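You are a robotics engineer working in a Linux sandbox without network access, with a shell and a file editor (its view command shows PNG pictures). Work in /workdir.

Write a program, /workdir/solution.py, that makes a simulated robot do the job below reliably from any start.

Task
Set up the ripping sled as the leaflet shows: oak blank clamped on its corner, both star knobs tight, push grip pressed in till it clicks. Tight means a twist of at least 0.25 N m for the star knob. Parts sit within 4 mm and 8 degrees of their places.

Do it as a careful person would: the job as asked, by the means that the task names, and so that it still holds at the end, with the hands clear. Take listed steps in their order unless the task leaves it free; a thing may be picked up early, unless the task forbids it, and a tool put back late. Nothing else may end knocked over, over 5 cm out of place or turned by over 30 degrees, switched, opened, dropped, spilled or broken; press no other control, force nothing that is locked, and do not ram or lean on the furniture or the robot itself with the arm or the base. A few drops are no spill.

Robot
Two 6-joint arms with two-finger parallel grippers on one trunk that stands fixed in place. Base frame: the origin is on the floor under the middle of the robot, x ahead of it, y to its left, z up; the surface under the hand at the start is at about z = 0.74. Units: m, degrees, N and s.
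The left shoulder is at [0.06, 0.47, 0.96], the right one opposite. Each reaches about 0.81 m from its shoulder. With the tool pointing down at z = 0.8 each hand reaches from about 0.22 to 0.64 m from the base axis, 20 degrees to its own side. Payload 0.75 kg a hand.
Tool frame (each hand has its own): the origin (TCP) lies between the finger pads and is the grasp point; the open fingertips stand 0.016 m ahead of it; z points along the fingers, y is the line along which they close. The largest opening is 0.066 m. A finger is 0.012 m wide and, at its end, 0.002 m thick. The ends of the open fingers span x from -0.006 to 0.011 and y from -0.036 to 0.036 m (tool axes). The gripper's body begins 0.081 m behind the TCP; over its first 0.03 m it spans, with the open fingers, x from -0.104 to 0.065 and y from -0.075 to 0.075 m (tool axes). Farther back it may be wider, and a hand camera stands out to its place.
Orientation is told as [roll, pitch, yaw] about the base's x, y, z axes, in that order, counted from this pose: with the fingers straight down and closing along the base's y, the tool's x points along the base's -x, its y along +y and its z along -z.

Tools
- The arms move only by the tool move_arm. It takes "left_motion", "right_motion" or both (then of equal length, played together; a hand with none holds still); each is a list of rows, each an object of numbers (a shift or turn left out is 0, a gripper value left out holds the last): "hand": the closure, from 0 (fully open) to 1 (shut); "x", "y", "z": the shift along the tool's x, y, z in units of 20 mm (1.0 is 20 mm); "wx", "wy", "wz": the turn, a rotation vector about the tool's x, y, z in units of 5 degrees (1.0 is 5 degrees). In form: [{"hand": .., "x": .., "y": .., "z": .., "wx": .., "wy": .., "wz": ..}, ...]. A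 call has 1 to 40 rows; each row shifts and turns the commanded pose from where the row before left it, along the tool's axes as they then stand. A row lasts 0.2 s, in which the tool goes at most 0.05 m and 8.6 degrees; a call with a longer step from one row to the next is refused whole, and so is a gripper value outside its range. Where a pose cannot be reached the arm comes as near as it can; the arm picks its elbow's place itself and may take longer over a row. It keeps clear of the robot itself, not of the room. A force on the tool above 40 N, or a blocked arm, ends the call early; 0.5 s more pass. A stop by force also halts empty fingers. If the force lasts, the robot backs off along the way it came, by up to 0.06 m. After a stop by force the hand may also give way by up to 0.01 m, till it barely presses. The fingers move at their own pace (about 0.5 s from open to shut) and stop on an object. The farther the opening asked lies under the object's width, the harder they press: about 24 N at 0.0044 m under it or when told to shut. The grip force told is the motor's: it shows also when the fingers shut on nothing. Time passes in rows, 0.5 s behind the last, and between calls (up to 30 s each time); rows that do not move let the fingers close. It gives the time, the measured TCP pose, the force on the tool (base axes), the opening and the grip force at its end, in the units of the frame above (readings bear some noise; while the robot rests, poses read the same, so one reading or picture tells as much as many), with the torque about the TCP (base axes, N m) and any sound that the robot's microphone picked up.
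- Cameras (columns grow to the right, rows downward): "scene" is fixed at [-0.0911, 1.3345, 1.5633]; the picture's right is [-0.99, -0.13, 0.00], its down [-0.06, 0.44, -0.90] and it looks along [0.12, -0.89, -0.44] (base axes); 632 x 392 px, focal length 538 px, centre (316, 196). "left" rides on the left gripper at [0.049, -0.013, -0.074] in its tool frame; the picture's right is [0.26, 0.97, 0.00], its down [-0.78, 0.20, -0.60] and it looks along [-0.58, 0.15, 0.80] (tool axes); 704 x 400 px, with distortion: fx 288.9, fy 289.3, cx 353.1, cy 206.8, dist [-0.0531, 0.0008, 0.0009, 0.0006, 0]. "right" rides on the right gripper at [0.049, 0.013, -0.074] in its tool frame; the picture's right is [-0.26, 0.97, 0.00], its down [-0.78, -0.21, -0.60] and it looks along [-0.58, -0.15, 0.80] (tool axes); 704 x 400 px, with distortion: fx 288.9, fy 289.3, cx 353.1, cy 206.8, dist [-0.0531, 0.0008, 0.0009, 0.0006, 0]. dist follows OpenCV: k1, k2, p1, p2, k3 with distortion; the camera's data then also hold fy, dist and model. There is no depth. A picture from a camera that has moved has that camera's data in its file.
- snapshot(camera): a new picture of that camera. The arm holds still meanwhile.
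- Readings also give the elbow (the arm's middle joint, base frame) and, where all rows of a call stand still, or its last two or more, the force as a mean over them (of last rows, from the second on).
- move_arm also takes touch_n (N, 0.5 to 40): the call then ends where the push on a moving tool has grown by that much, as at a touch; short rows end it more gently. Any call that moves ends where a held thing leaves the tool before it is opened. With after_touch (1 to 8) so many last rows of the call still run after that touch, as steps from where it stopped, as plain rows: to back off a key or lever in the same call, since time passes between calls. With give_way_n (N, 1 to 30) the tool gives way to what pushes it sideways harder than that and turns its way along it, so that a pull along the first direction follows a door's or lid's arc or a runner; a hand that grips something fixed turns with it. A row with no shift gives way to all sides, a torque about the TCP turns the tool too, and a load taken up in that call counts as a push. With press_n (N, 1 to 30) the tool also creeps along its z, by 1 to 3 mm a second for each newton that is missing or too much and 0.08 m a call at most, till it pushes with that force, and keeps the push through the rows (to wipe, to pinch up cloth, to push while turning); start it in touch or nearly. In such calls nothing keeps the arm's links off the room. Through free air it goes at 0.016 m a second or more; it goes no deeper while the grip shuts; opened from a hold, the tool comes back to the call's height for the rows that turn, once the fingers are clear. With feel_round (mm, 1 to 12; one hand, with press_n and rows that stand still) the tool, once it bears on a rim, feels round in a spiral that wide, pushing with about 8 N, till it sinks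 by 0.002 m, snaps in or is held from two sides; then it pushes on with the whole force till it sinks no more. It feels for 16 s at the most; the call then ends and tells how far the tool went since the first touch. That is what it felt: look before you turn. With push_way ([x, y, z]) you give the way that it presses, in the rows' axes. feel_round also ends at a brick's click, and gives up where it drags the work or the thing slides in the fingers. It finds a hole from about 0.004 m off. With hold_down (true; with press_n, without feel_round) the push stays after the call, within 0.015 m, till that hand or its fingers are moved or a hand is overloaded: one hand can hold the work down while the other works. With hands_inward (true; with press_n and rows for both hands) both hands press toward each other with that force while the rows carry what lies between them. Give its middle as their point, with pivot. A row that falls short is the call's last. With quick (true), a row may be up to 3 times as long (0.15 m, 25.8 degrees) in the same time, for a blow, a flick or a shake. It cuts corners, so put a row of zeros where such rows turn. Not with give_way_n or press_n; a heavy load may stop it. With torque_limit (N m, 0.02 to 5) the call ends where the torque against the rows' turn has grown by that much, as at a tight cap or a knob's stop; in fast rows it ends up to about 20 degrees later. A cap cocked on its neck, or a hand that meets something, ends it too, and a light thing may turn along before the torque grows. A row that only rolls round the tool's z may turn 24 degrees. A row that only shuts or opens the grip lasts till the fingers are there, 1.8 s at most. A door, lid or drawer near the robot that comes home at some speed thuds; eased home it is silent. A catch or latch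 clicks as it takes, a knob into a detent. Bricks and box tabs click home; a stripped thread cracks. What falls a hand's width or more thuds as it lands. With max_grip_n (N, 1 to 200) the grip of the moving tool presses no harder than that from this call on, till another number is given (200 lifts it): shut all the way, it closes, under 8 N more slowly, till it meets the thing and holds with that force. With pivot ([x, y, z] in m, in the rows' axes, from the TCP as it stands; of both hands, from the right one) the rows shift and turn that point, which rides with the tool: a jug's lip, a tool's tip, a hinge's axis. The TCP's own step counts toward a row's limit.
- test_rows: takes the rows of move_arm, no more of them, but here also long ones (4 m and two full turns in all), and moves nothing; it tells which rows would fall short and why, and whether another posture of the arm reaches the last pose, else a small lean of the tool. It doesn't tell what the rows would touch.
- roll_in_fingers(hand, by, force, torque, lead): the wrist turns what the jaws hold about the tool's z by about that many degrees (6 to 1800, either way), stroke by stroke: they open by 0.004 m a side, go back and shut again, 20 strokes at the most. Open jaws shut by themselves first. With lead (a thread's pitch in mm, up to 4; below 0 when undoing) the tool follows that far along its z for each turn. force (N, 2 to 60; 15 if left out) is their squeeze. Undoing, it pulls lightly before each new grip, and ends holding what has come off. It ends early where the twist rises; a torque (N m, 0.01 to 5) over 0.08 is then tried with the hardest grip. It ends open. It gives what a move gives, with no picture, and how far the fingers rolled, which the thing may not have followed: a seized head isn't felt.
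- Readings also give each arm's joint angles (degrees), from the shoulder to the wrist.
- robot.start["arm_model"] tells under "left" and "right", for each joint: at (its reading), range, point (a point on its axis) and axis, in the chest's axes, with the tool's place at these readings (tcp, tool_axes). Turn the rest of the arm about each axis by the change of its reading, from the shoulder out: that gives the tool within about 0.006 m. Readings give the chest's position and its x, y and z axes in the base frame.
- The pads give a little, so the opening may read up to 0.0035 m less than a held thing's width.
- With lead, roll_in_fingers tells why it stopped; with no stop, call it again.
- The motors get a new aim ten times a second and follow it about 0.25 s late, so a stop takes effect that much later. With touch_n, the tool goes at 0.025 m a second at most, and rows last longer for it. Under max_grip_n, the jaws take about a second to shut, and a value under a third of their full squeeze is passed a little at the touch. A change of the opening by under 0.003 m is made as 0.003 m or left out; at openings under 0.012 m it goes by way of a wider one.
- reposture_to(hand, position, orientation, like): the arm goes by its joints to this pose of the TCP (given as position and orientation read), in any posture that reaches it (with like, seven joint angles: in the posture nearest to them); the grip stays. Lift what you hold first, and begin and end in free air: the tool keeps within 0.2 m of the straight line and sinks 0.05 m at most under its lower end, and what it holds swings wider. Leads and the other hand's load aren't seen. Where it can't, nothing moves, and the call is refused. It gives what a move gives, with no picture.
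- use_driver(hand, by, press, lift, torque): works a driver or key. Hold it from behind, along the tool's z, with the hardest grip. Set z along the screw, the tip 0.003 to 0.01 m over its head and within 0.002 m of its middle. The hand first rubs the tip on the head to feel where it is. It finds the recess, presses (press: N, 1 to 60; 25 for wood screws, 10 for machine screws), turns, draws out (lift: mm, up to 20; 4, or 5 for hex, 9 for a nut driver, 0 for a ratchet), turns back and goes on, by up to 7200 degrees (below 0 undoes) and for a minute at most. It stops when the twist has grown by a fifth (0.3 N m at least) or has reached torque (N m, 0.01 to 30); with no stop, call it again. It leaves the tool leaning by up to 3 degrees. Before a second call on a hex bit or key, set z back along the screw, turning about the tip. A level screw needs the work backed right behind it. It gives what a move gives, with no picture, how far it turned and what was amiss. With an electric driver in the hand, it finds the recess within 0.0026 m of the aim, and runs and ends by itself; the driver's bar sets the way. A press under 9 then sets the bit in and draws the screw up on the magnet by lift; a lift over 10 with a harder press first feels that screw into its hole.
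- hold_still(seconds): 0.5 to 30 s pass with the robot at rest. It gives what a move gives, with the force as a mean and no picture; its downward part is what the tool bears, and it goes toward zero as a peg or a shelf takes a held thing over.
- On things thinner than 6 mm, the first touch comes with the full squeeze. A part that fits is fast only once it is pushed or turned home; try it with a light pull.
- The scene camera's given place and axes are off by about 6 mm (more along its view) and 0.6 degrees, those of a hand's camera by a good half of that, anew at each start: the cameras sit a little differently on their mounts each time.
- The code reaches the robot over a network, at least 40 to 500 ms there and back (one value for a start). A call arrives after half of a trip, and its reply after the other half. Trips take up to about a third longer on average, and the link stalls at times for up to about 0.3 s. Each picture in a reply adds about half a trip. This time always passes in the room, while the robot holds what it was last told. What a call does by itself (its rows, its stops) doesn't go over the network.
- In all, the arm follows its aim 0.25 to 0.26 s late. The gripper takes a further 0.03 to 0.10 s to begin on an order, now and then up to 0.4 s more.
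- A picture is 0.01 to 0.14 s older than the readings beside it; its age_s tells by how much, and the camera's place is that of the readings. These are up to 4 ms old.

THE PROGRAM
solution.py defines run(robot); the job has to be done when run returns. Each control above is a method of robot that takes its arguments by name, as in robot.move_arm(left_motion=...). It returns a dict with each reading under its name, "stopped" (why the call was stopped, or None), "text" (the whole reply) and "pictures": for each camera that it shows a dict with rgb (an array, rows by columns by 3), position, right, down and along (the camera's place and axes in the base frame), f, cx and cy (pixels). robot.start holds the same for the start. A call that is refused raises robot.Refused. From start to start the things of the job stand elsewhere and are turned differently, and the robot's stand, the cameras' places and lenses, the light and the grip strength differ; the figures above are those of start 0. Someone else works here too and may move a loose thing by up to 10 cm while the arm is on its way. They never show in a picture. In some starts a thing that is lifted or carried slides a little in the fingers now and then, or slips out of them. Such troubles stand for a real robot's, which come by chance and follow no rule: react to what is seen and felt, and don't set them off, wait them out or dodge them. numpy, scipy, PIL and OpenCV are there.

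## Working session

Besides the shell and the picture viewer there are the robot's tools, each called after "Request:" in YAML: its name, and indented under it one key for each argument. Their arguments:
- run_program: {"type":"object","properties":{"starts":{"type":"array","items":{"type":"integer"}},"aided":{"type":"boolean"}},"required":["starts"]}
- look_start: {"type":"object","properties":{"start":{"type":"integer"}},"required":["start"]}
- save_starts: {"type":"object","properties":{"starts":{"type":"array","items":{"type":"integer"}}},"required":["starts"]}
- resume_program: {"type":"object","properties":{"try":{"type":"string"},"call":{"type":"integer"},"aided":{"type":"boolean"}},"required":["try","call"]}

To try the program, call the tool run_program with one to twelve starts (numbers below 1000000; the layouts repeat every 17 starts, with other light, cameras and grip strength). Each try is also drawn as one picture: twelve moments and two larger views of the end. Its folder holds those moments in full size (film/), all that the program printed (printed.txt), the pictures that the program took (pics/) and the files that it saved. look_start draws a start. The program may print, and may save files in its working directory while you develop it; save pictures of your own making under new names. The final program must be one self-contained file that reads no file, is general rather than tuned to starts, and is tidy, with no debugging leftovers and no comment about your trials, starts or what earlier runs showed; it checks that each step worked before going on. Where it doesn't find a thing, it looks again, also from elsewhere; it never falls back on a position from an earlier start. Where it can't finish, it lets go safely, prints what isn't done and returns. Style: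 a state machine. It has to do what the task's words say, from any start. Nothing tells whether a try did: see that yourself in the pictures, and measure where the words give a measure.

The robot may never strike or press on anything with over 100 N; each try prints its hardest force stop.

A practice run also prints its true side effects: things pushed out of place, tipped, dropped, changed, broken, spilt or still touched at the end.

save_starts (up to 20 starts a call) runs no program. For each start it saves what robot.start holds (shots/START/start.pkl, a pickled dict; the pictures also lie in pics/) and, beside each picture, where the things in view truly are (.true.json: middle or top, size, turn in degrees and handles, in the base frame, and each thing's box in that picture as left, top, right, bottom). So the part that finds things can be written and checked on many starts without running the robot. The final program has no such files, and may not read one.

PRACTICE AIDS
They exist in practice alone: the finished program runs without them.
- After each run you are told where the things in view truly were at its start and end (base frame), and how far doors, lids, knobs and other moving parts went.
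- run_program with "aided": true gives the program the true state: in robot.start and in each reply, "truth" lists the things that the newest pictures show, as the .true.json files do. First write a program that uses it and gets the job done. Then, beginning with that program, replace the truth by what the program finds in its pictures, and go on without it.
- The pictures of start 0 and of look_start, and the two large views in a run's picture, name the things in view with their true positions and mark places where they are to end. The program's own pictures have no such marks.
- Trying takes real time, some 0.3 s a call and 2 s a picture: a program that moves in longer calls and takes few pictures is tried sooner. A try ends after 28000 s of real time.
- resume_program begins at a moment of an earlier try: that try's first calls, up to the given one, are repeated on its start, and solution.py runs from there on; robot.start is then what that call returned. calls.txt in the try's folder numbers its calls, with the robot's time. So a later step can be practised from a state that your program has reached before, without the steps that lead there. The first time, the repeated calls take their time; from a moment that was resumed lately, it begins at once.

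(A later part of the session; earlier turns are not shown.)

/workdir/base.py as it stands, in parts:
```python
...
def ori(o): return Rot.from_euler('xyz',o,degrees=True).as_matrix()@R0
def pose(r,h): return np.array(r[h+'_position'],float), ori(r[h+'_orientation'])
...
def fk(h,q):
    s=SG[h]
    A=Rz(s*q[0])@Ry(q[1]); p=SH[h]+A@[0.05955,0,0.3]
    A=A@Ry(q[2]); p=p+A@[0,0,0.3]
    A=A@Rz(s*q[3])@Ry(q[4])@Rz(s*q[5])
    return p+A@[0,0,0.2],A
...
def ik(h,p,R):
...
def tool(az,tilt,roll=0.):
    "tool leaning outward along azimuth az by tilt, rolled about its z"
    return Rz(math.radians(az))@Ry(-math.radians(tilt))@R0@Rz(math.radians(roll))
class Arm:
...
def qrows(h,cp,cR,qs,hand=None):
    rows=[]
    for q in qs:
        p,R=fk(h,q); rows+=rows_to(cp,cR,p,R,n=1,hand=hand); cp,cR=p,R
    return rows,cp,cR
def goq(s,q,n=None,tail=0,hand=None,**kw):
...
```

View /workdir/v/a.png

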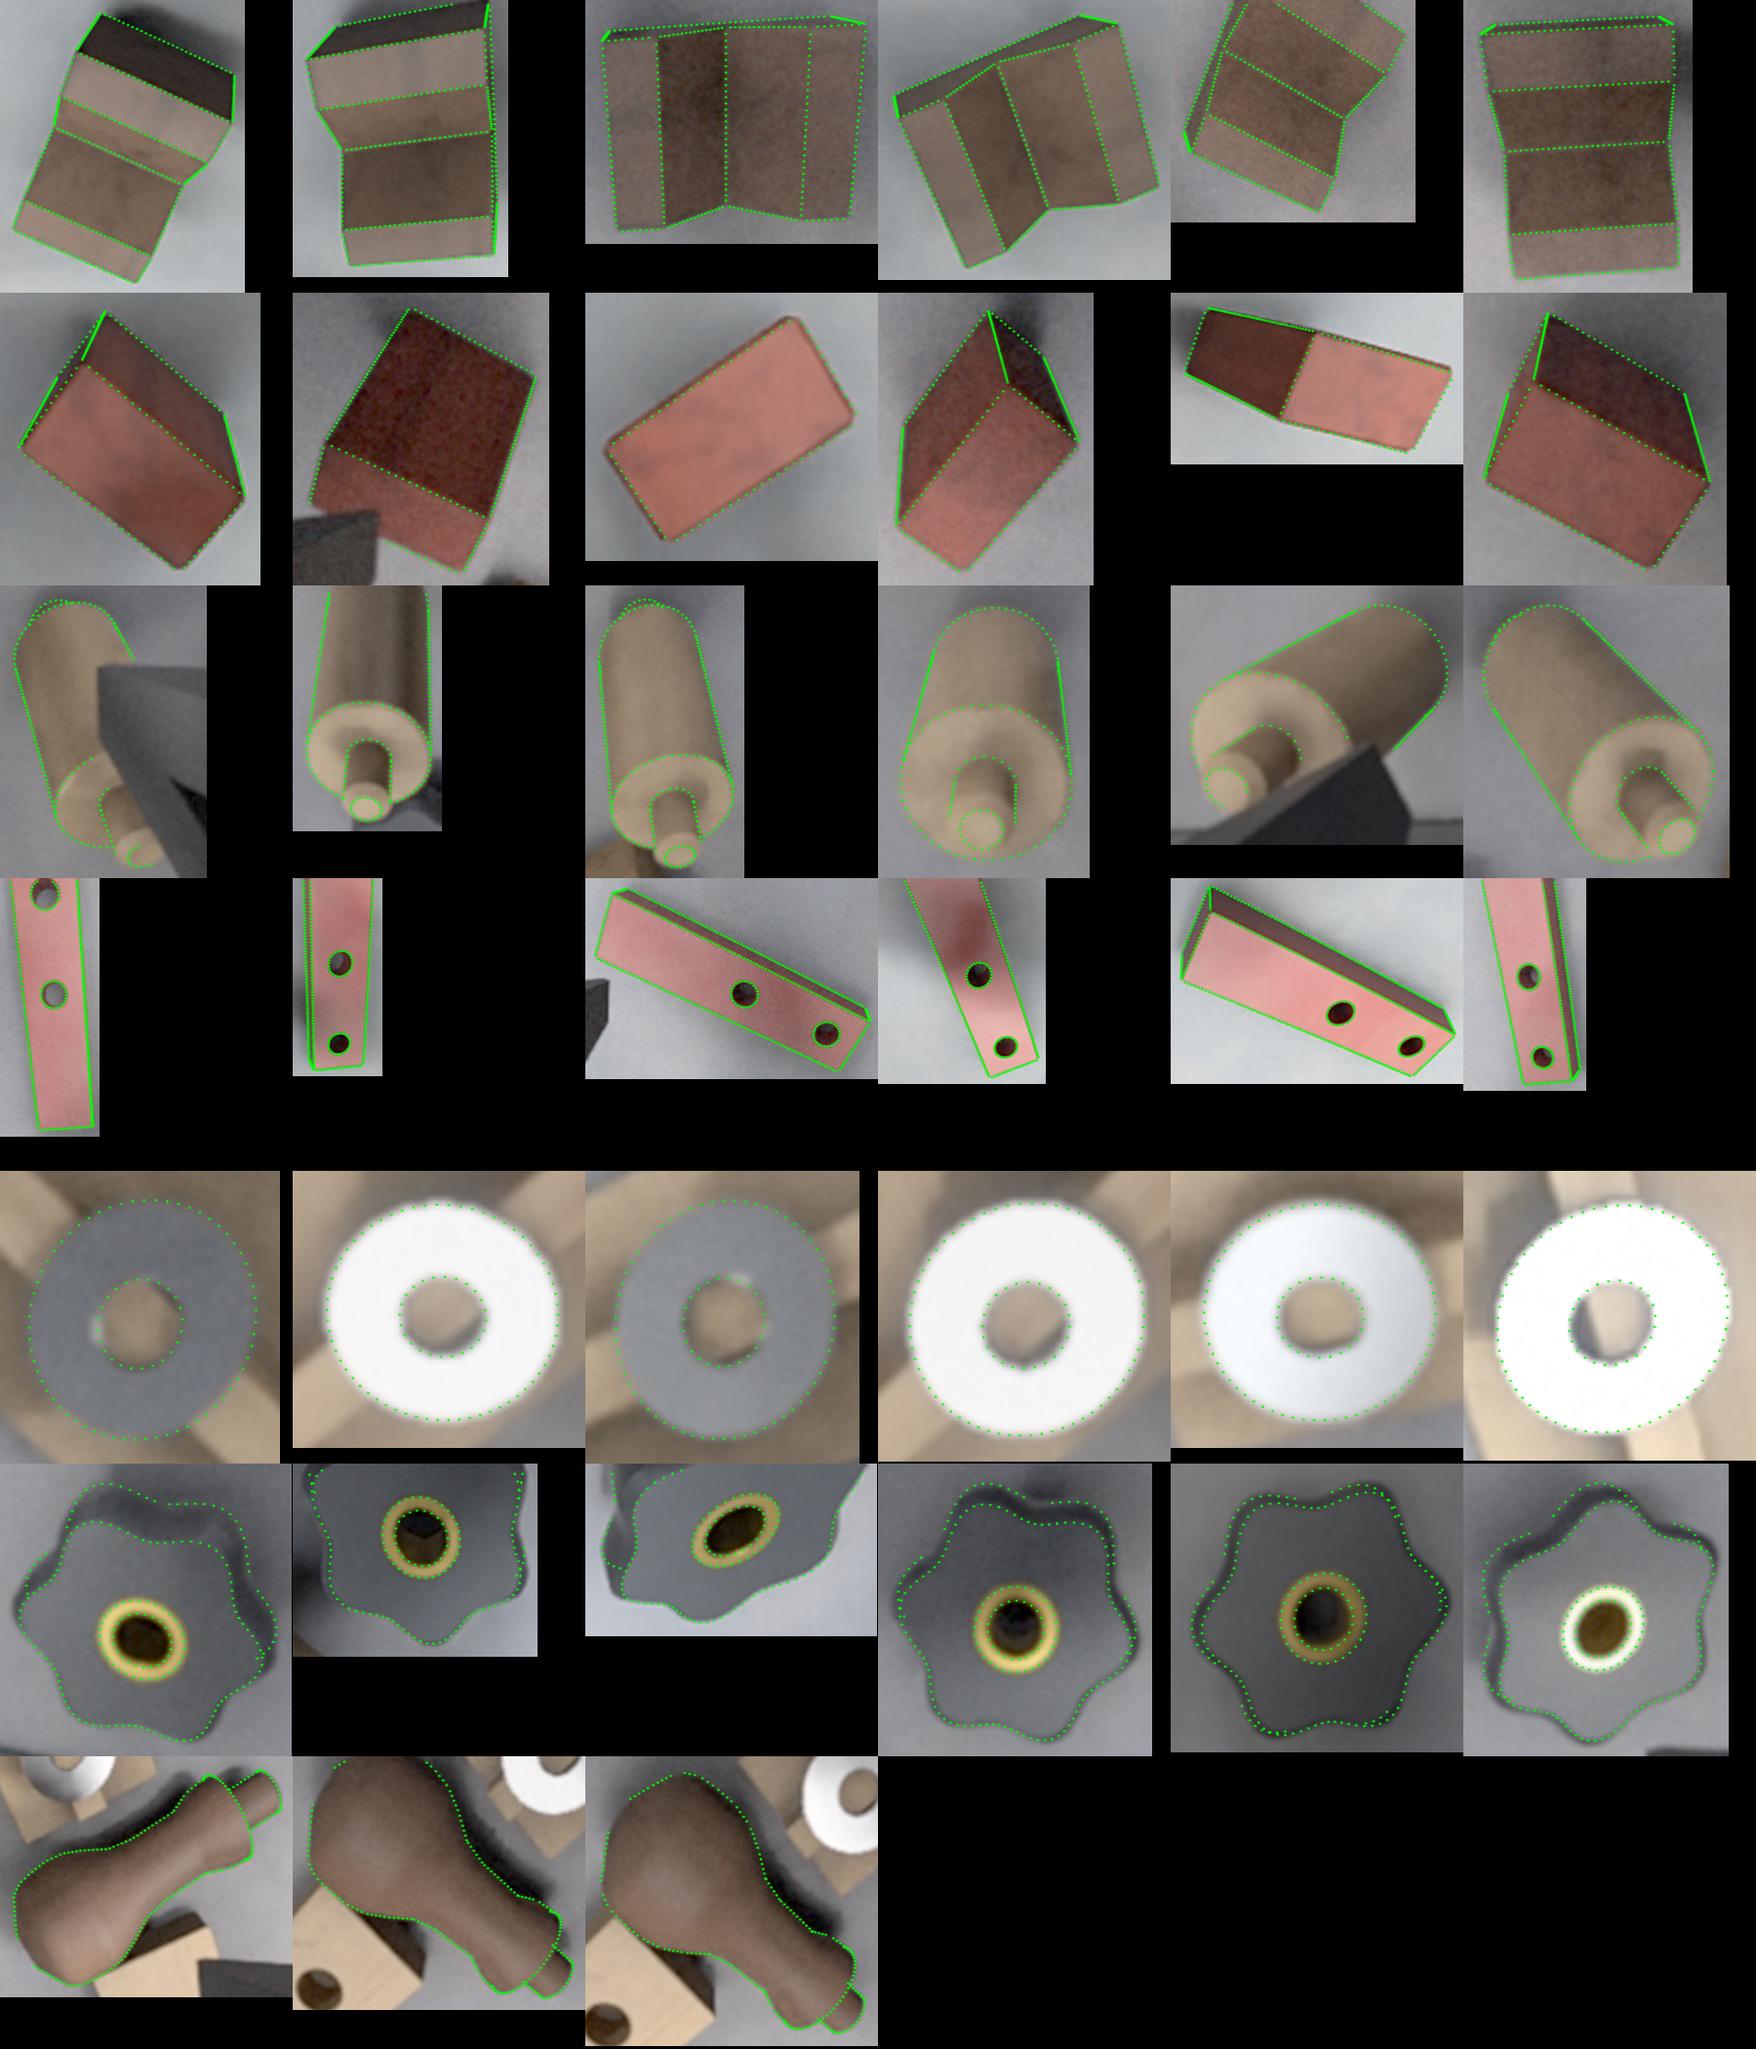

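```bash
cd /workdir
cat base.py > solution.py; cat >> solution.py <<'E'
np.set_printoptions(precision=2,suppress=True,linewidth=200)
def run(robot):
    h='right';log=[]
    A=Arm(robot,h,log)
    p=[0.3,-0.3,1.05]
    A.r=robot.reposture_to(hand=h,position=p,orientation=[0,0,0]);A.cp,A.cR=np.array(p),ori([0,0,0]);A.cq=ik(h,A.cp,A.cR)
    def play(qs):
        rows,A.cp,A.cR=qrows(h,A.cp,A.cR,qs);A.r=robot.move_arm(right_motion=rows);A.cq=qs[-1];return ik(h,*pose(A.r,h))
    for p,R in ((np.array([.46,-.08,.87]),tool(40,0,30)),(np.array([.52,0.,.87]),tool(0,30,0))):
        q=ik(h,p,R); up=ik(h,p+[0,0,.02],R)
        A.goq(up)
        for name,wig,n in (('w0',0,4),('w1',1,2),('w1',1,6),('w2',2,4)):
            d=up-q; 
            for k in (0,3,4,5): 
                if abs(d[k])<wig*.0175: d[k]=wig*.0175*(1 if d[k]>=0 else -1)
            c=np.zeros(6);E=[]
            for it in range(7):
                a=q+c
                r=play([a+d]*3+[a+d*(1-k/n) for k in range(1,n+1)]+[a])
                E.append((fk(h,r)[0]-p)*1000); c+=(q-r)*(1 if it<2 else .6)
            print(name,n,np.degrees(c));print(np.array(E).T)
E
```

```text
(no output)
```

Request:
run_program:
  starts: [0,3]

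```text
start 0: the program crashed; ended at 121 s after 54 calls; force stops 0; side effects: none; picture: runs/009_start0/film.png
truly, at the start (base frame, m): vee block middle [0.354, 0.306, 0.755], turned 127.0 degrees; end stop middle [0.27, 0.108, 0.766], turned -84.0 degrees; heel post middle [0.305, -0.371, 0.777], turned 108.0 degrees; clamp bar middle [0.601, 0.106, 0.748], turned 57.0 degrees; washer middle [0.272, -0.31, 0.753], turned -90.0 degrees; vee block middle [0.407, 0.209, 0.755], turned 29.0 degrees; end stop middle [0.309, 0.393, 0.766], turned -140.0 degrees; heel post middle [0.547, -0.241, 0.777], turned -81.0 degrees; clamp bar middle [0.589, 0.21, 0.748], turned -169.0 degrees; washer middle [0.328, -0.31, 0.753], turned -90.0 degrees; short oak blank middle [0.328, -0.055, 0.755], turned -88.0 degrees; star knob middle [0.494, -0.236, 0.751], turned -93.0 degrees; star knob middle [0.608, -0.154, 0.751], turned 36.0 degrees; push grip middle [0.364, -0.303, 0.755], turned 150.0 degrees; ripping sled middle [0.442, -0.025, 0.79], turned -90.0 degrees; rubber ring middle [0.488, 0.382, 0.744], turned -90.0 degrees
truly, at the end (base frame, m): vee block middle [0.354, 0.306, 0.755], turned 127.0 degrees; end stop middle [0.27, 0.108, 0.766], turned -84.0 degrees; heel post middle [0.305, -0.371, 0.777], turned 108.0 degrees; clamp bar middle [0.601, 0.106, 0.748], turned 57.0 degrees; vee block middle [0.407, 0.209, 0.755], turned 29.0 degrees; end stop middle [0.309, 0.393, 0.766], turned -140.0 degrees; heel post middle [0.547, -0.241, 0.777], turned -81.0 degrees; clamp bar middle [0.589, 0.21, 0.748], turned -169.0 degrees; short oak blank middle [0.328, -0.055, 0.755], turned -88.0 degrees; star knob middle [0.494, -0.236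, 0.751], turned -93.0 degrees; star knob middle [0.608, -0.154, 0.751], turned 36.0 degrees; push grip middle [0.364, -0.303, 0.755], turned 150.0 degrees; ripping sled middle [0.442, -0.025, 0.79], turned -90.0 degrees; leaflet middle [0.826, -0.087, 0.873], turned -89.0 degrees; rubber ring middle [0.488, 0.382, 0.744], turned -90.0 degrees; rubber ring middle [0.552, 0.382, 0.744], turned -90.0 degrees
w0 4 [ 0.09 -1.34 -0.23 -0.08 -0.07  0.14]
[[-0.3  0.2 -0.5  0.5 -1.3 -1.1 -0.9]
 [-1.7 -2.  -1.4  0.8  0.5  0.7  0.9]
 [-5.9 -6.2 -4.  -0.1  0.3 -1.1  1.4]]
w1 2 [-0.05 -0.67 -0.16 -0.15 -0.13 -0.22]
[[ -2.2  -2.    0.    0.3   0.6   1.3   0.6]
 [  0.9  -3.2   0.3  -0.1   1.7   1.4  -1.1]
 [ -7.3 -11.8  -0.5   2.9   8.1   7.3   1.9]]
w1 6 [-0.21 -1.27  0.03 -0.19 -0.35 -0.45]
[[-2.8  0.  -0.6 -1.1 -0.1  0.8 -1.3]
 [ 0.3 -0.9 -1.7  1.1  1.   0.9 -0.8]
 [-6.3 -6.4 -5.9 -0.1  2.9  4.5 -0.5]]
w2 4 [-0.22 -0.98  0.14 -0.11 -0.23 -0.44]
[[-3.8 -0.2 -0.6  1.   0.   1.3 -0.1]
 [ 0.4 -1.1 -0.3 -0.3  0.6  0.9  1.1]
 [-6.3 -2.6 -6.2 -0.5  0.8  4.7  1.4]]
w0 4 [ 0.02 -2.11 -0.25 -0.44 -0.18  0.54]
[[ -3.2  -0.5  -0.8  -0.6  -0.2   0.8   0.6]
 [ -1.2  -0.3  -0.3  -0.6  -2.    0.1  -0.3]
 [-13.2  -4.2  -7.6  -6.2  -3.    2.   -0.2]]
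w1 2 [-0.14 -2.17 -0.51 -0.17  0.08  0.37]
[[ -3.3  -1.   -1.2   0.9  -0.1   0.9  -1.1]
 [ -0.5  -3.1   1.    1.7  -0.1  -0.   -0.9]
 [-10.7 -12.6  -3.8   3.3  -3.7  -3.2  -0.5]]
w1 6 [-0.16 -1.24 -0.43 -0.32  0.02  0.33]
[[ -4.2  -1.    1.3   0.   -0.3   0.1   0.5]
 [ -0.7  -0.7  -0.5   0.1  -0.7   2.   -0.2]
 [-16.4  -5.3  -2.4  -4.1   7.3   8.9  -2.2]]
Traceback (most recent call last):
  File "solution.py", line 95, in run
    r=play([a+d]*3+[a+d*(1-k/n) for k in range(1,n+1)]+[a])
  File "solution.py", line 84, in play
    rows,A.cp,A.cR=qrows(h,A.cp,A.cR,qs);A.r=robot.move_arm(right_motion=rows);A.cq=qs[-1];return ik(h,*pose(A.r,h))
                                             ~~~~~~~~~~~~~~^^^^^^^^^^^^^^^^^^^
Refused: row 1 steps farther than a row can; nothing moved

start 3: the program ran to its end; ended at 132 s after 59 calls; force stops 0; side effects: none; picture: runs/009_start3/film.png
truly, at the start (base frame, m): vee block middle [0.506, 0.344, 0.755], turned 71.0 degrees; end stop middle [0.383, 0.112, 0.766], turned -74.0 degrees; heel post middle [0.474, -0.408, 0.777], turned 2.0 degrees; clamp bar middle [0.531, 0.258, 0.748], turned -52.0 degrees; washer middle [0.382, -0.362, 0.753], turned -85.0 degrees; vee block middle [0.471, 0.132, 0.755], turned -92.0 degrees; end stop middle [0.417, 0.19, 0.766], turned 136.0 degrees; heel post middle [0.356, -0.137, 0.777], turned 100.0 degrees; clamp bar middle [0.656, 0.204, 0.748], turned -57.0 degrees; washer middle [0.434, -0.362, 0.753], turned -95.0 degrees; short oak blank middle [0.416, -0.169, 0.755], turned -84.0 degrees; star knob middle [0.571, -0.287, 0.751], turned -95.0 degrees; star knob middle [0.498, -0.302, 0.751], turned 48.0 degrees; push grip middle [0.713, -0.283, 0.755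], turned -21.0 degrees; ripping sled middle [0.542, -0.075, 0.79], turned -90.0 degrees; rubber ring middle [0.588, 0.332, 0.744], turned -90.0 degrees
truly, at the end (base frame, m): vee block middle [0.506, 0.344, 0.755], turned 71.0 degrees; end stop middle [0.383, 0.112, 0.766], turned -74.0 degrees; heel post middle [0.474, -0.408, 0.777], turned 2.0 degrees; clamp bar middle [0.531, 0.258, 0.748], turned -52.0 degrees; vee block middle [0.471, 0.132, 0.755], turned -92.0 degrees; end stop middle [0.417, 0.19, 0.766], turned 136.0 degrees; heel post middle [0.356, -0.137, 0.777], turned 100.0 degrees; clamp bar middle [0.656, 0.204, 0.748], turned -57.0 degrees; short oak blank middle [0.416, -0.169, 0.755], turned -84.0 degrees; star knob middle [0.571, -0.287, 0.751], turned -95.0 degrees; star knob middle [0.498, -0.302, 0.751], turned 48.0 degrees; push grip middle [0.713, -0.283, 0.755], turned -21.0 degrees; ripping sled middle [0.542, -0.075, 0.79], turned -90.0 degrees; rubber ring middle [0.588, 0.332, 0.744], turned -90.0 degrees; rubber ring middle [0.652, 0.332, 0.744], turned -90.0 degrees; walnut socket knob middle [0.715, 0.332, 0.757], turned -79.0 degrees
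w0 4 [ 0.14 -1.19  0.21  0.01 -0.39 -0.54]
[[-0.3 -0.4 -0.1 -0.1 -0.3  0.2  0.2]
 [-3.1 -0.6 -0.3  0.2  0.3  0.7  0.9]
 [-6.5 -3.8 -1.9 -0.3 -0.5  0.8  1.6]]
w1 2 [-0.15 -1.27 -0.23 -0.25 -0.17 -0.34]
[[-3.7 -0.7  1.3 -1.4  0.4  0.5 -0.5]
 [-0.3 -0.4  0.2  1.2 -1.4 -0.4 -0. ]
 [-5.8 -4.  -0.3 -1.5 -2.4 -0.9 -1.1]]
w1 6 [-0.3  -0.58 -0.28 -0.14 -0.19 -0.31]
[[-3.  -1.6 -0.7  0.4  0.7  0.6 -0.7]
 [ 0.5  0.  -1.6 -0.   0.2  0.4  0.8]
 [-5.6 -7.5 -4.5  4.5  4.1  4.4  1.6]]
w2 4 [-0.18 -0.83 -0.09 -0.13 -0.36 -0.33]
[[-2.6 -0.7 -0.1 -0.7 -1.3  0.8  0.6]
 [-0.3 -0.8  0.1  0.1 -0.  -0.   0.7]
 [-6.1 -6.9  0.8 -0.8 -2.6  3.6  6.5]]
w0 4 [ 0.06 -2.48  0.82 -0.32 -0.73  0.56]
[[-1.6 -0.6 -0.4  0.1 -0.2 -0.6  0.7]
 [-1.6 -1.8 -0.4  0.3 -0.6  0.2  0.8]
 [-8.5 -9.4 -6.5  1.  -4.7 -1.9  1.5]]
w1 2 [-0.22 -1.7  -0.35 -0.44 -0.2   0.31]
[[ -4.9  -1.3   0.    1.8  -0.1  -1.    0.2]
 [ -0.8  -0.7   0.2   2.   -0.4  -0.6  -1. ]
 [-16.2  -7.3  -0.1  10.9  -1.7  -4.3  -2.8]]
w1 6 [-0.12 -2.   -0.14 -0.44 -0.25  0.64]
[[-4.4 -0.4  0.2 -1.1  0.   1.4 -0.4]
 [ 1.  -1.3  0.  -0.3 -0.8 -1.1 -0.6]
 [-8.5 -6.3 -0.7 -5.5 -2.7 -3.7 -3.5]]
w2 4 [-0.3  -1.41 -0.22 -0.14 -0.2   0.3 ]
[[ -4.5  -0.6   1.5  -0.3  -0.9  -0.9   0.5]
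 [ -1.1  -1.2   0.7  -0.7   0.7   1.3   0.9]
 [-13.4 -12.5   6.6  -3.4   3.8   0.    6.5]]
```

```bash
cd /workdir
head -c 7000 runs/007_start0/printed.txt
```

```text
start [-0.    0.6   0.13  0.13  0.05 -0.06] [-1.5 -1.3 -6.5] [0.5, 0.3, 1.0] [-0.04, -0.01, -0.02] 3.0
tiny [-0.    0.6   0.23  0.13 -0.05 -0.16] [-1.5 -1.6 -7.1] [0.6, 1.3, 0.7] [-0.01, 0.02, -0.01] 3.9
tiny [-0.    0.7   0.23  0.13 -0.05 -0.16] [-1.6 -1.7 -7.3] [-0.2, 0.9, 0.5] [0.01, 0.01, -0.02] 4.8
tiny [-0.    0.7   0.23  0.13 -0.05 -0.16] [-1.7 -1.8 -7.5] [0.7, -0.7, 0.3] [-0.02, 0.04, -0.03] 5.7
tiny [-0.    0.7   0.33  0.13 -0.05 -0.16] [-1.9 -1.8 -7.6] [-0.5, 0.8, -0.1] [-0.05, 0.02, 0.0] 6.5
tiny [-0.    0.7   0.33  0.13 -0.05 -0.16] [-1.9 -1.9 -7.7] [-0.1, 0.0, 0.7] [-0.02, -0.04, -0.01] 7.5
j0  0.10 [-0.    0.7   0.33  0.13 -0.05 -0.16] [-2.  -1.9 -7.9] [0.2, -0.3, 0.9] [0.04, -0.02, -0.02] 8.3
j0  0.20 [-0.    0.7   0.43  0.13 -0.05 -0.16] [-2.1 -2.1 -8.3] [0.2, 1.4, 0.3] [-0.03, 0.04, -0.02] 9.2
j0  0.30 [-0.    0.7   0.43  0.13 -0.05 -0.16] [-2.3 -2.1 -8.5] [0.6, 0.6, 0.7] [-0.02, 0.04, -0.02] 10.1
j0  0.40 [ 0.1   0.7   0.43  0.13 -0.05 -0.16] [-3.2 -1.4 -8.8] [-0.3, -0.1, 1.0] [-0.01, 0.03, 0.0] 11.1
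j0  0.50 [ 0.3   0.7   0.43  0.03 -0.05 -0.06] [-4.  -0.5 -8.9] [-0.4, 0.3, 0.5] [0.02, 0.04, 0.01] 11.9
j0  0.60 [ 0.4   0.7   0.43  0.03 -0.05 -0.06] [-5.  0. -9.] [-0.8, -1.0, 0.6] [0.01, -0.01, 0.02] 12.8
j0  0.70 [ 0.4   0.7   0.43  0.03  0.05 -0.06] [-5.5  0.1 -9.1] [-0.9, -1.6, 1.4] [0.02, -0.03, -0.04] 13.7
j0  0.80 [ 0.5   0.7   0.43  0.03  0.05 -0.06] [-6.   0.6 -9.3] [-1.0, -1.1, 2.2] [0.04, 0.02, 0.03] 14.6
j0  0.70 [ 0.5   0.7   0.43  0.03  0.05 -0.06] [-6.2  0.8 -9.3] [-0.6, -1.9, 0.2] [0.05, 0.02, 0.03] 15.5
j0  0.60 [ 0.6   0.7   0.43  0.03  0.05 -0.06] [-6.2  0.8 -9.4] [-1.4, -1.2, 0.7] [-0.03, 0.01, 0.01] 16.4
j0  0.50 [ 0.6   0.8   0.43 -0.07  0.05 -0.06] [-6.3  0.9 -9.5] [-0.4, 0.1, 0.7] [-0.02, 0.06, -0.03] 17.3
j0  0.40 [ 0.6   0.8   0.43 -0.07  0.15 -0.06] [-6.4  0.7 -9.6] [-0.9, -0.5, 1.3] [0.04, 0.01, -0.01] 18.2
j0  0.30 [ 0.6   0.8   0.43 -0.07  0.15 -0.06] [-6.3  0.7 -9.7] [-1.1, -1.6, -0.4] [0.03, -0.01, -0.01] 19.1
j0  0.20 [ 0.5   0.8   0.43  0.03  0.05 -0.06] [-6.1  0.9 -9.7] [-0.4, 0.4, 0.5] [-0.1, 0.02, 0.01] 20.0
j0  0.10 [ 0.4   0.8   0.43  0.03 -0.05 -0.06] [-5.1  0.5 -9.5] [-0.2, -1.5, 0.2] [-0.02, 0.0, 0.03] 21.0
j0  0.00 [ 0.2   0.8   0.43  0.13 -0.05 -0.06] [-4.2 -0.8 -9.5] [-1.0, -0.7, 0.5] [0.02, 0.0, -0.04] 21.9
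j0 -0.10 [ 0.2   0.8   0.43  0.13 -0.05 -0.06] [-3.7 -1.3 -9.6] [0.2, 0.7, 1.1] [-0.01, 0.01, -0.02] 22.8
j0 -0.20 [ 0.1   0.8   0.43  0.03  0.25 -0.06] [ -3.8  -2.4 -10. ] [-1.5, -0.6, 0.4] [0.04, 0.0, 0.01] 23.7
j0 -0.30 [-0.    0.8   0.43  0.03  0.25 -0.06] [ -3.3  -2.9 -10.1] [-0.9, -0.7, 0.7] [0.03, 0.01, 0.03] 24.6
j0 -0.40 [-0.    0.8   0.43  0.03  0.25 -0.06] [ -2.8  -3.4 -10.2] [-1.5, -0.8, -0.1] [0.03, 0.02, -0.01] 25.5
j0 -0.50 [-0.1   0.9   0.43  0.03  0.25 -0.06] [ -2.2  -4.4 -10.1] [-0.9, -0.5, -0.6] [-0.01, 0.0, 0.01] 26.4
j0 -0.60 [-0.2   0.9   0.43  0.03  0.25 -0.06] [ -1.5  -4.6 -10.1] [-1.8, -0.2, 0.1] [0.02, -0.01, -0.03] 27.3
j0 -0.70 [-0.5   0.9   0.43  0.13  0.15 -0.06] [  0.1  -6.2 -10.4] [0.2, 0.7, 0.4] [-0.05, -0.01, -0.01] 28.2
j0 -0.80 [-0.6   0.9   0.43  0.23  0.25 -0.06] [  0.7  -7.2 -10.3] [-1.3, 0.3, 0.0] [0.02, -0.06, -0.03] 29.1
j0 -0.70 [-0.7   0.9   0.43  0.23  0.25 -0.06] [  0.8  -7.2 -10.3] [-2.2, -0.3, 1.2] [0.03, 0.0, -0.03] 30.0
j0 -0.60 [-0.7   0.9   0.33  0.23  0.25 -0.06] [  0.8  -7.2 -10.3] [-1.0, -1.5, 1.1] [0.0, 0.01, 0.02] 30.9
j0 -0.50 [-0.7   0.9   0.33  0.23  0.25 -0.06] [  0.8  -7.2 -10.3] [-1.2, -0.8, 0.8] [0.0, 0.0, -0.01] 31.8
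j0 -0.40 [-0.7   0.9   0.33  0.23  0.25 -0.06] [  0.8  -7.2 -10.4] [-0.5, -1.4, 0.0] [-0.03, -0.04, 0.02] 32.7
j0 -0.30 [-0.6   0.9   0.33  0.23  0.25 -0.06] [  0.7  -7.2 -10.4] [0.4, -1.2, 0.0] [-0.02, -0.01, 0.0] 33.6
j0 -0.20 [-0.4   0.9   0.43 -0.27  0.15 -0.06] [  0.1  -6.1 -10.4] [0.8, 0.3, 0.3] [-0.02, 0.06, 0.06] 34.5
j0 -0.10 [-0.4   0.9   0.43 -0.17  0.15 -0.06] [ -0.1  -5.9 -10.5] [0.4, -0.8, -0.2] [-0.04, 0.0, 0.04] 35.4
j0  0.00 [-0.3   0.9   0.43  0.03  0.15 -0.06] [ -0.9  -5.3 -10.6] [-0.6, -0.4, 1.3] [0.05, -0.04, -0.03] 36.3
j1  0.25 [-0.3   0.9   0.43  0.03 -0.05 -0.06] [ -0.7  -4.4 -10.7] [0.8, 0.6, -0.3] [-0.05, 0.03, -0.04] 37.3
j1  0.50 [-0.3   0.9   0.53  0.23 -0.15 -0.06] [ -1.3  -4.3 -11.5] [0.0, -0.1, 0.9] [0.0, 0.02, -0.02] 38.2
j1  0.75 [-0.2   1.4   0.53  0.13  0.15 -0.06] [ -2.9  -5.3 -16.1] [-1.4, -2.0, 0.6] [0.07, 0.02, -0.02] 39.1
j1  1.00 [-0.1   1.5   0.53  0.03  0.05 -0.06] [ -3.3  -4.5 -16.4] [-0.7, -0.4, 1.0] [0.01, 0.06, -0.02] 40.0
j1  1.25 [-0.1   1.9   0.53  0.03  0.15 -0.06] [ -4.2  -5.  -21. ] [-1.8, -1.6, 1.3] [-0.03, 0.01, 0.03] 40.9
j1  1.50 [-0.1   2.1   0.53  0.03 -0.05 -0.06] [ -4.   -5.  -21.6] [-1.4, -1.8, 1.8] [-0.05, 0.05, 0.01] 41.8
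j1  1.75 [-0.1   2.2   0.53  0.13 -0.15 -0.06] [ -4.2  -4.5 -23. ] [-1.1, -0.8, 1.4] [-0.01, 0.0, 0.0] 42.7
j1  2.00 [-0.1   2.6   0.53 -0.07  0.25 -0.06] [ -5.2  -6.6 -26.5] [-0.7, -2.0, 0.5] [0.04, 0.03, 0.0] 43.6
j1  1.75 [-0.1   2.6   0.53  0.03  0.25 -0.06] [ -5.5  -6.3 -26.6] [-1.6, -1.0, 0.3] [-0.03, -0.02, 0.04] 44.5
j1  1.50 [-0.1   2.6   0.53  0.03  0.25 -0.06] [ -5.3  -6.2 -26.6] [-0.6, -0.7, 0.0] [-0.03, 0.03, 0.03] 45.4
j1  1.25 [-0.1   2.6   0.53  0.03  0.35 -0.06] [ -5.6  -6.6 -26.6] [-1.4, -2.3, 0.7] [0.07, 0.03, 0.01] 46.3
j1  1.00 [-0.1   2.6   0.43  0.03  0.15 -0.06] [ -5.   -6.  -26.4] [2.4, 2.1, -1.3] [-0.01, 0.05, 0.02] 47.2
j1  0.75 [-0.1   2.5   0.43  0.03  0.35 -0.06] [ -5.4  -6.5 -26.4] [1.4, 0.2, -0.8] [0.05, 0.0, 0.0] 48.1
j1  0.50 [-0.1   2.5   0.43  0.03  0.25 -0.06] [ -4.8  -5.8 -25.7] [1.7, 2.3, -0.5] [-0.02, 0.03, 0.02] 49.1
j1  0.25 [-0.1   2.4   0.43  0.03  0.15 -0.06] [ -4.7  -5.5 -24.1] [1.7, 1.0, -1.5] [-0.02, -0.04, 0.02] 50.0
j1  0.00 [-0.1   2.2   0.43  0.03  0.35 -0.06] [ -4.4  -5.6 -22.5] [1.8, 1.4, -1.1] [-0.04, 0.03, 0.02] 50.9
j1 -0.25 [-0.1   2.    0.43  0.03  0.35 -0.06] [ -4.5  -5.6 -21.2] [0.2, 0.9, -1.0] [-0.03, -0.03, -0.01] 51.8
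j1 -0.50 [-0.1   1.5   0.43  0.03  0.15 -0.06] [ -3.3  -4.1 -16.4] [3.0, 2.0, -0.7] [0.03, 0.0, 0.0] 52.7
j1 -0.75 [-0.1   1.5   0.43  0.03  0.25 -0.06] [ -3.8  -4.3 -15.6] [2.2, 1.7, -1.8] [0.03, -0.01, 0.0] 53.6
j1 -1.00 [-0.1   0.8   0.63  0.03 -0.15 -0.06] [ -2.8  -3.3 -10.3] [3.6, 4.2, -1.3] [-0.02, 0.06, 0.04] 54.5
j1 -1.25 [-0.1   0.7   0.73  0.03  0.05 -0.06] [ -3.4  -4.  -10.2] [1.1, 1.1, -1.0] [-0.01, -0.05, 0.03] 55.4
j1 -1.50 [-0.1   0.4   0.73  0.13  0.15 -0.06] [-3.1 -3.8 -7.4] [2.4, 2.0, -1.9] [-0.06, 0.05, -0.01] 56.3
j1 -1.75 [-0.1   0.2   0.73  0.03  0.15 -0.06] [-2.9 -3.6 -5.6] [-0.2, 0.9, -1.5] [0.02, -0.07, 0.03] 57.2
j1 -2.00 [-0.    0.1   0.63  0.13  0.15 -0.06] [-3.  -3.2 -4.3] [1.9, 2.1, -0.9] [-0.06, 0.03, 0.03] 58.1
j1 -1.75 [-0.   -0.    0.63  0.13 -0.15 -0.06] [-2.1 -2.4 -3.2] [2.5, 3.0, -1.0] [0.0, 0.05, 0.01] 59.0
j1 -1.50 [-0.   -0.1   0.73  0.03  0.15 -0.06] [-2.7 -3.2 -3.2] [2.1, 1.2, -0.7] [0.04, 0.01, 0.05] 59.9
j1 -1.25 [-0.   -0.1   0.73  0.03 -0.05 -0.06] [-2.4 -2.7 -3. ] [2.1, 0.9, -0.1] [-0.02, 0.02, 0.02] 60.8
j1 -1.00 [-0.   
```

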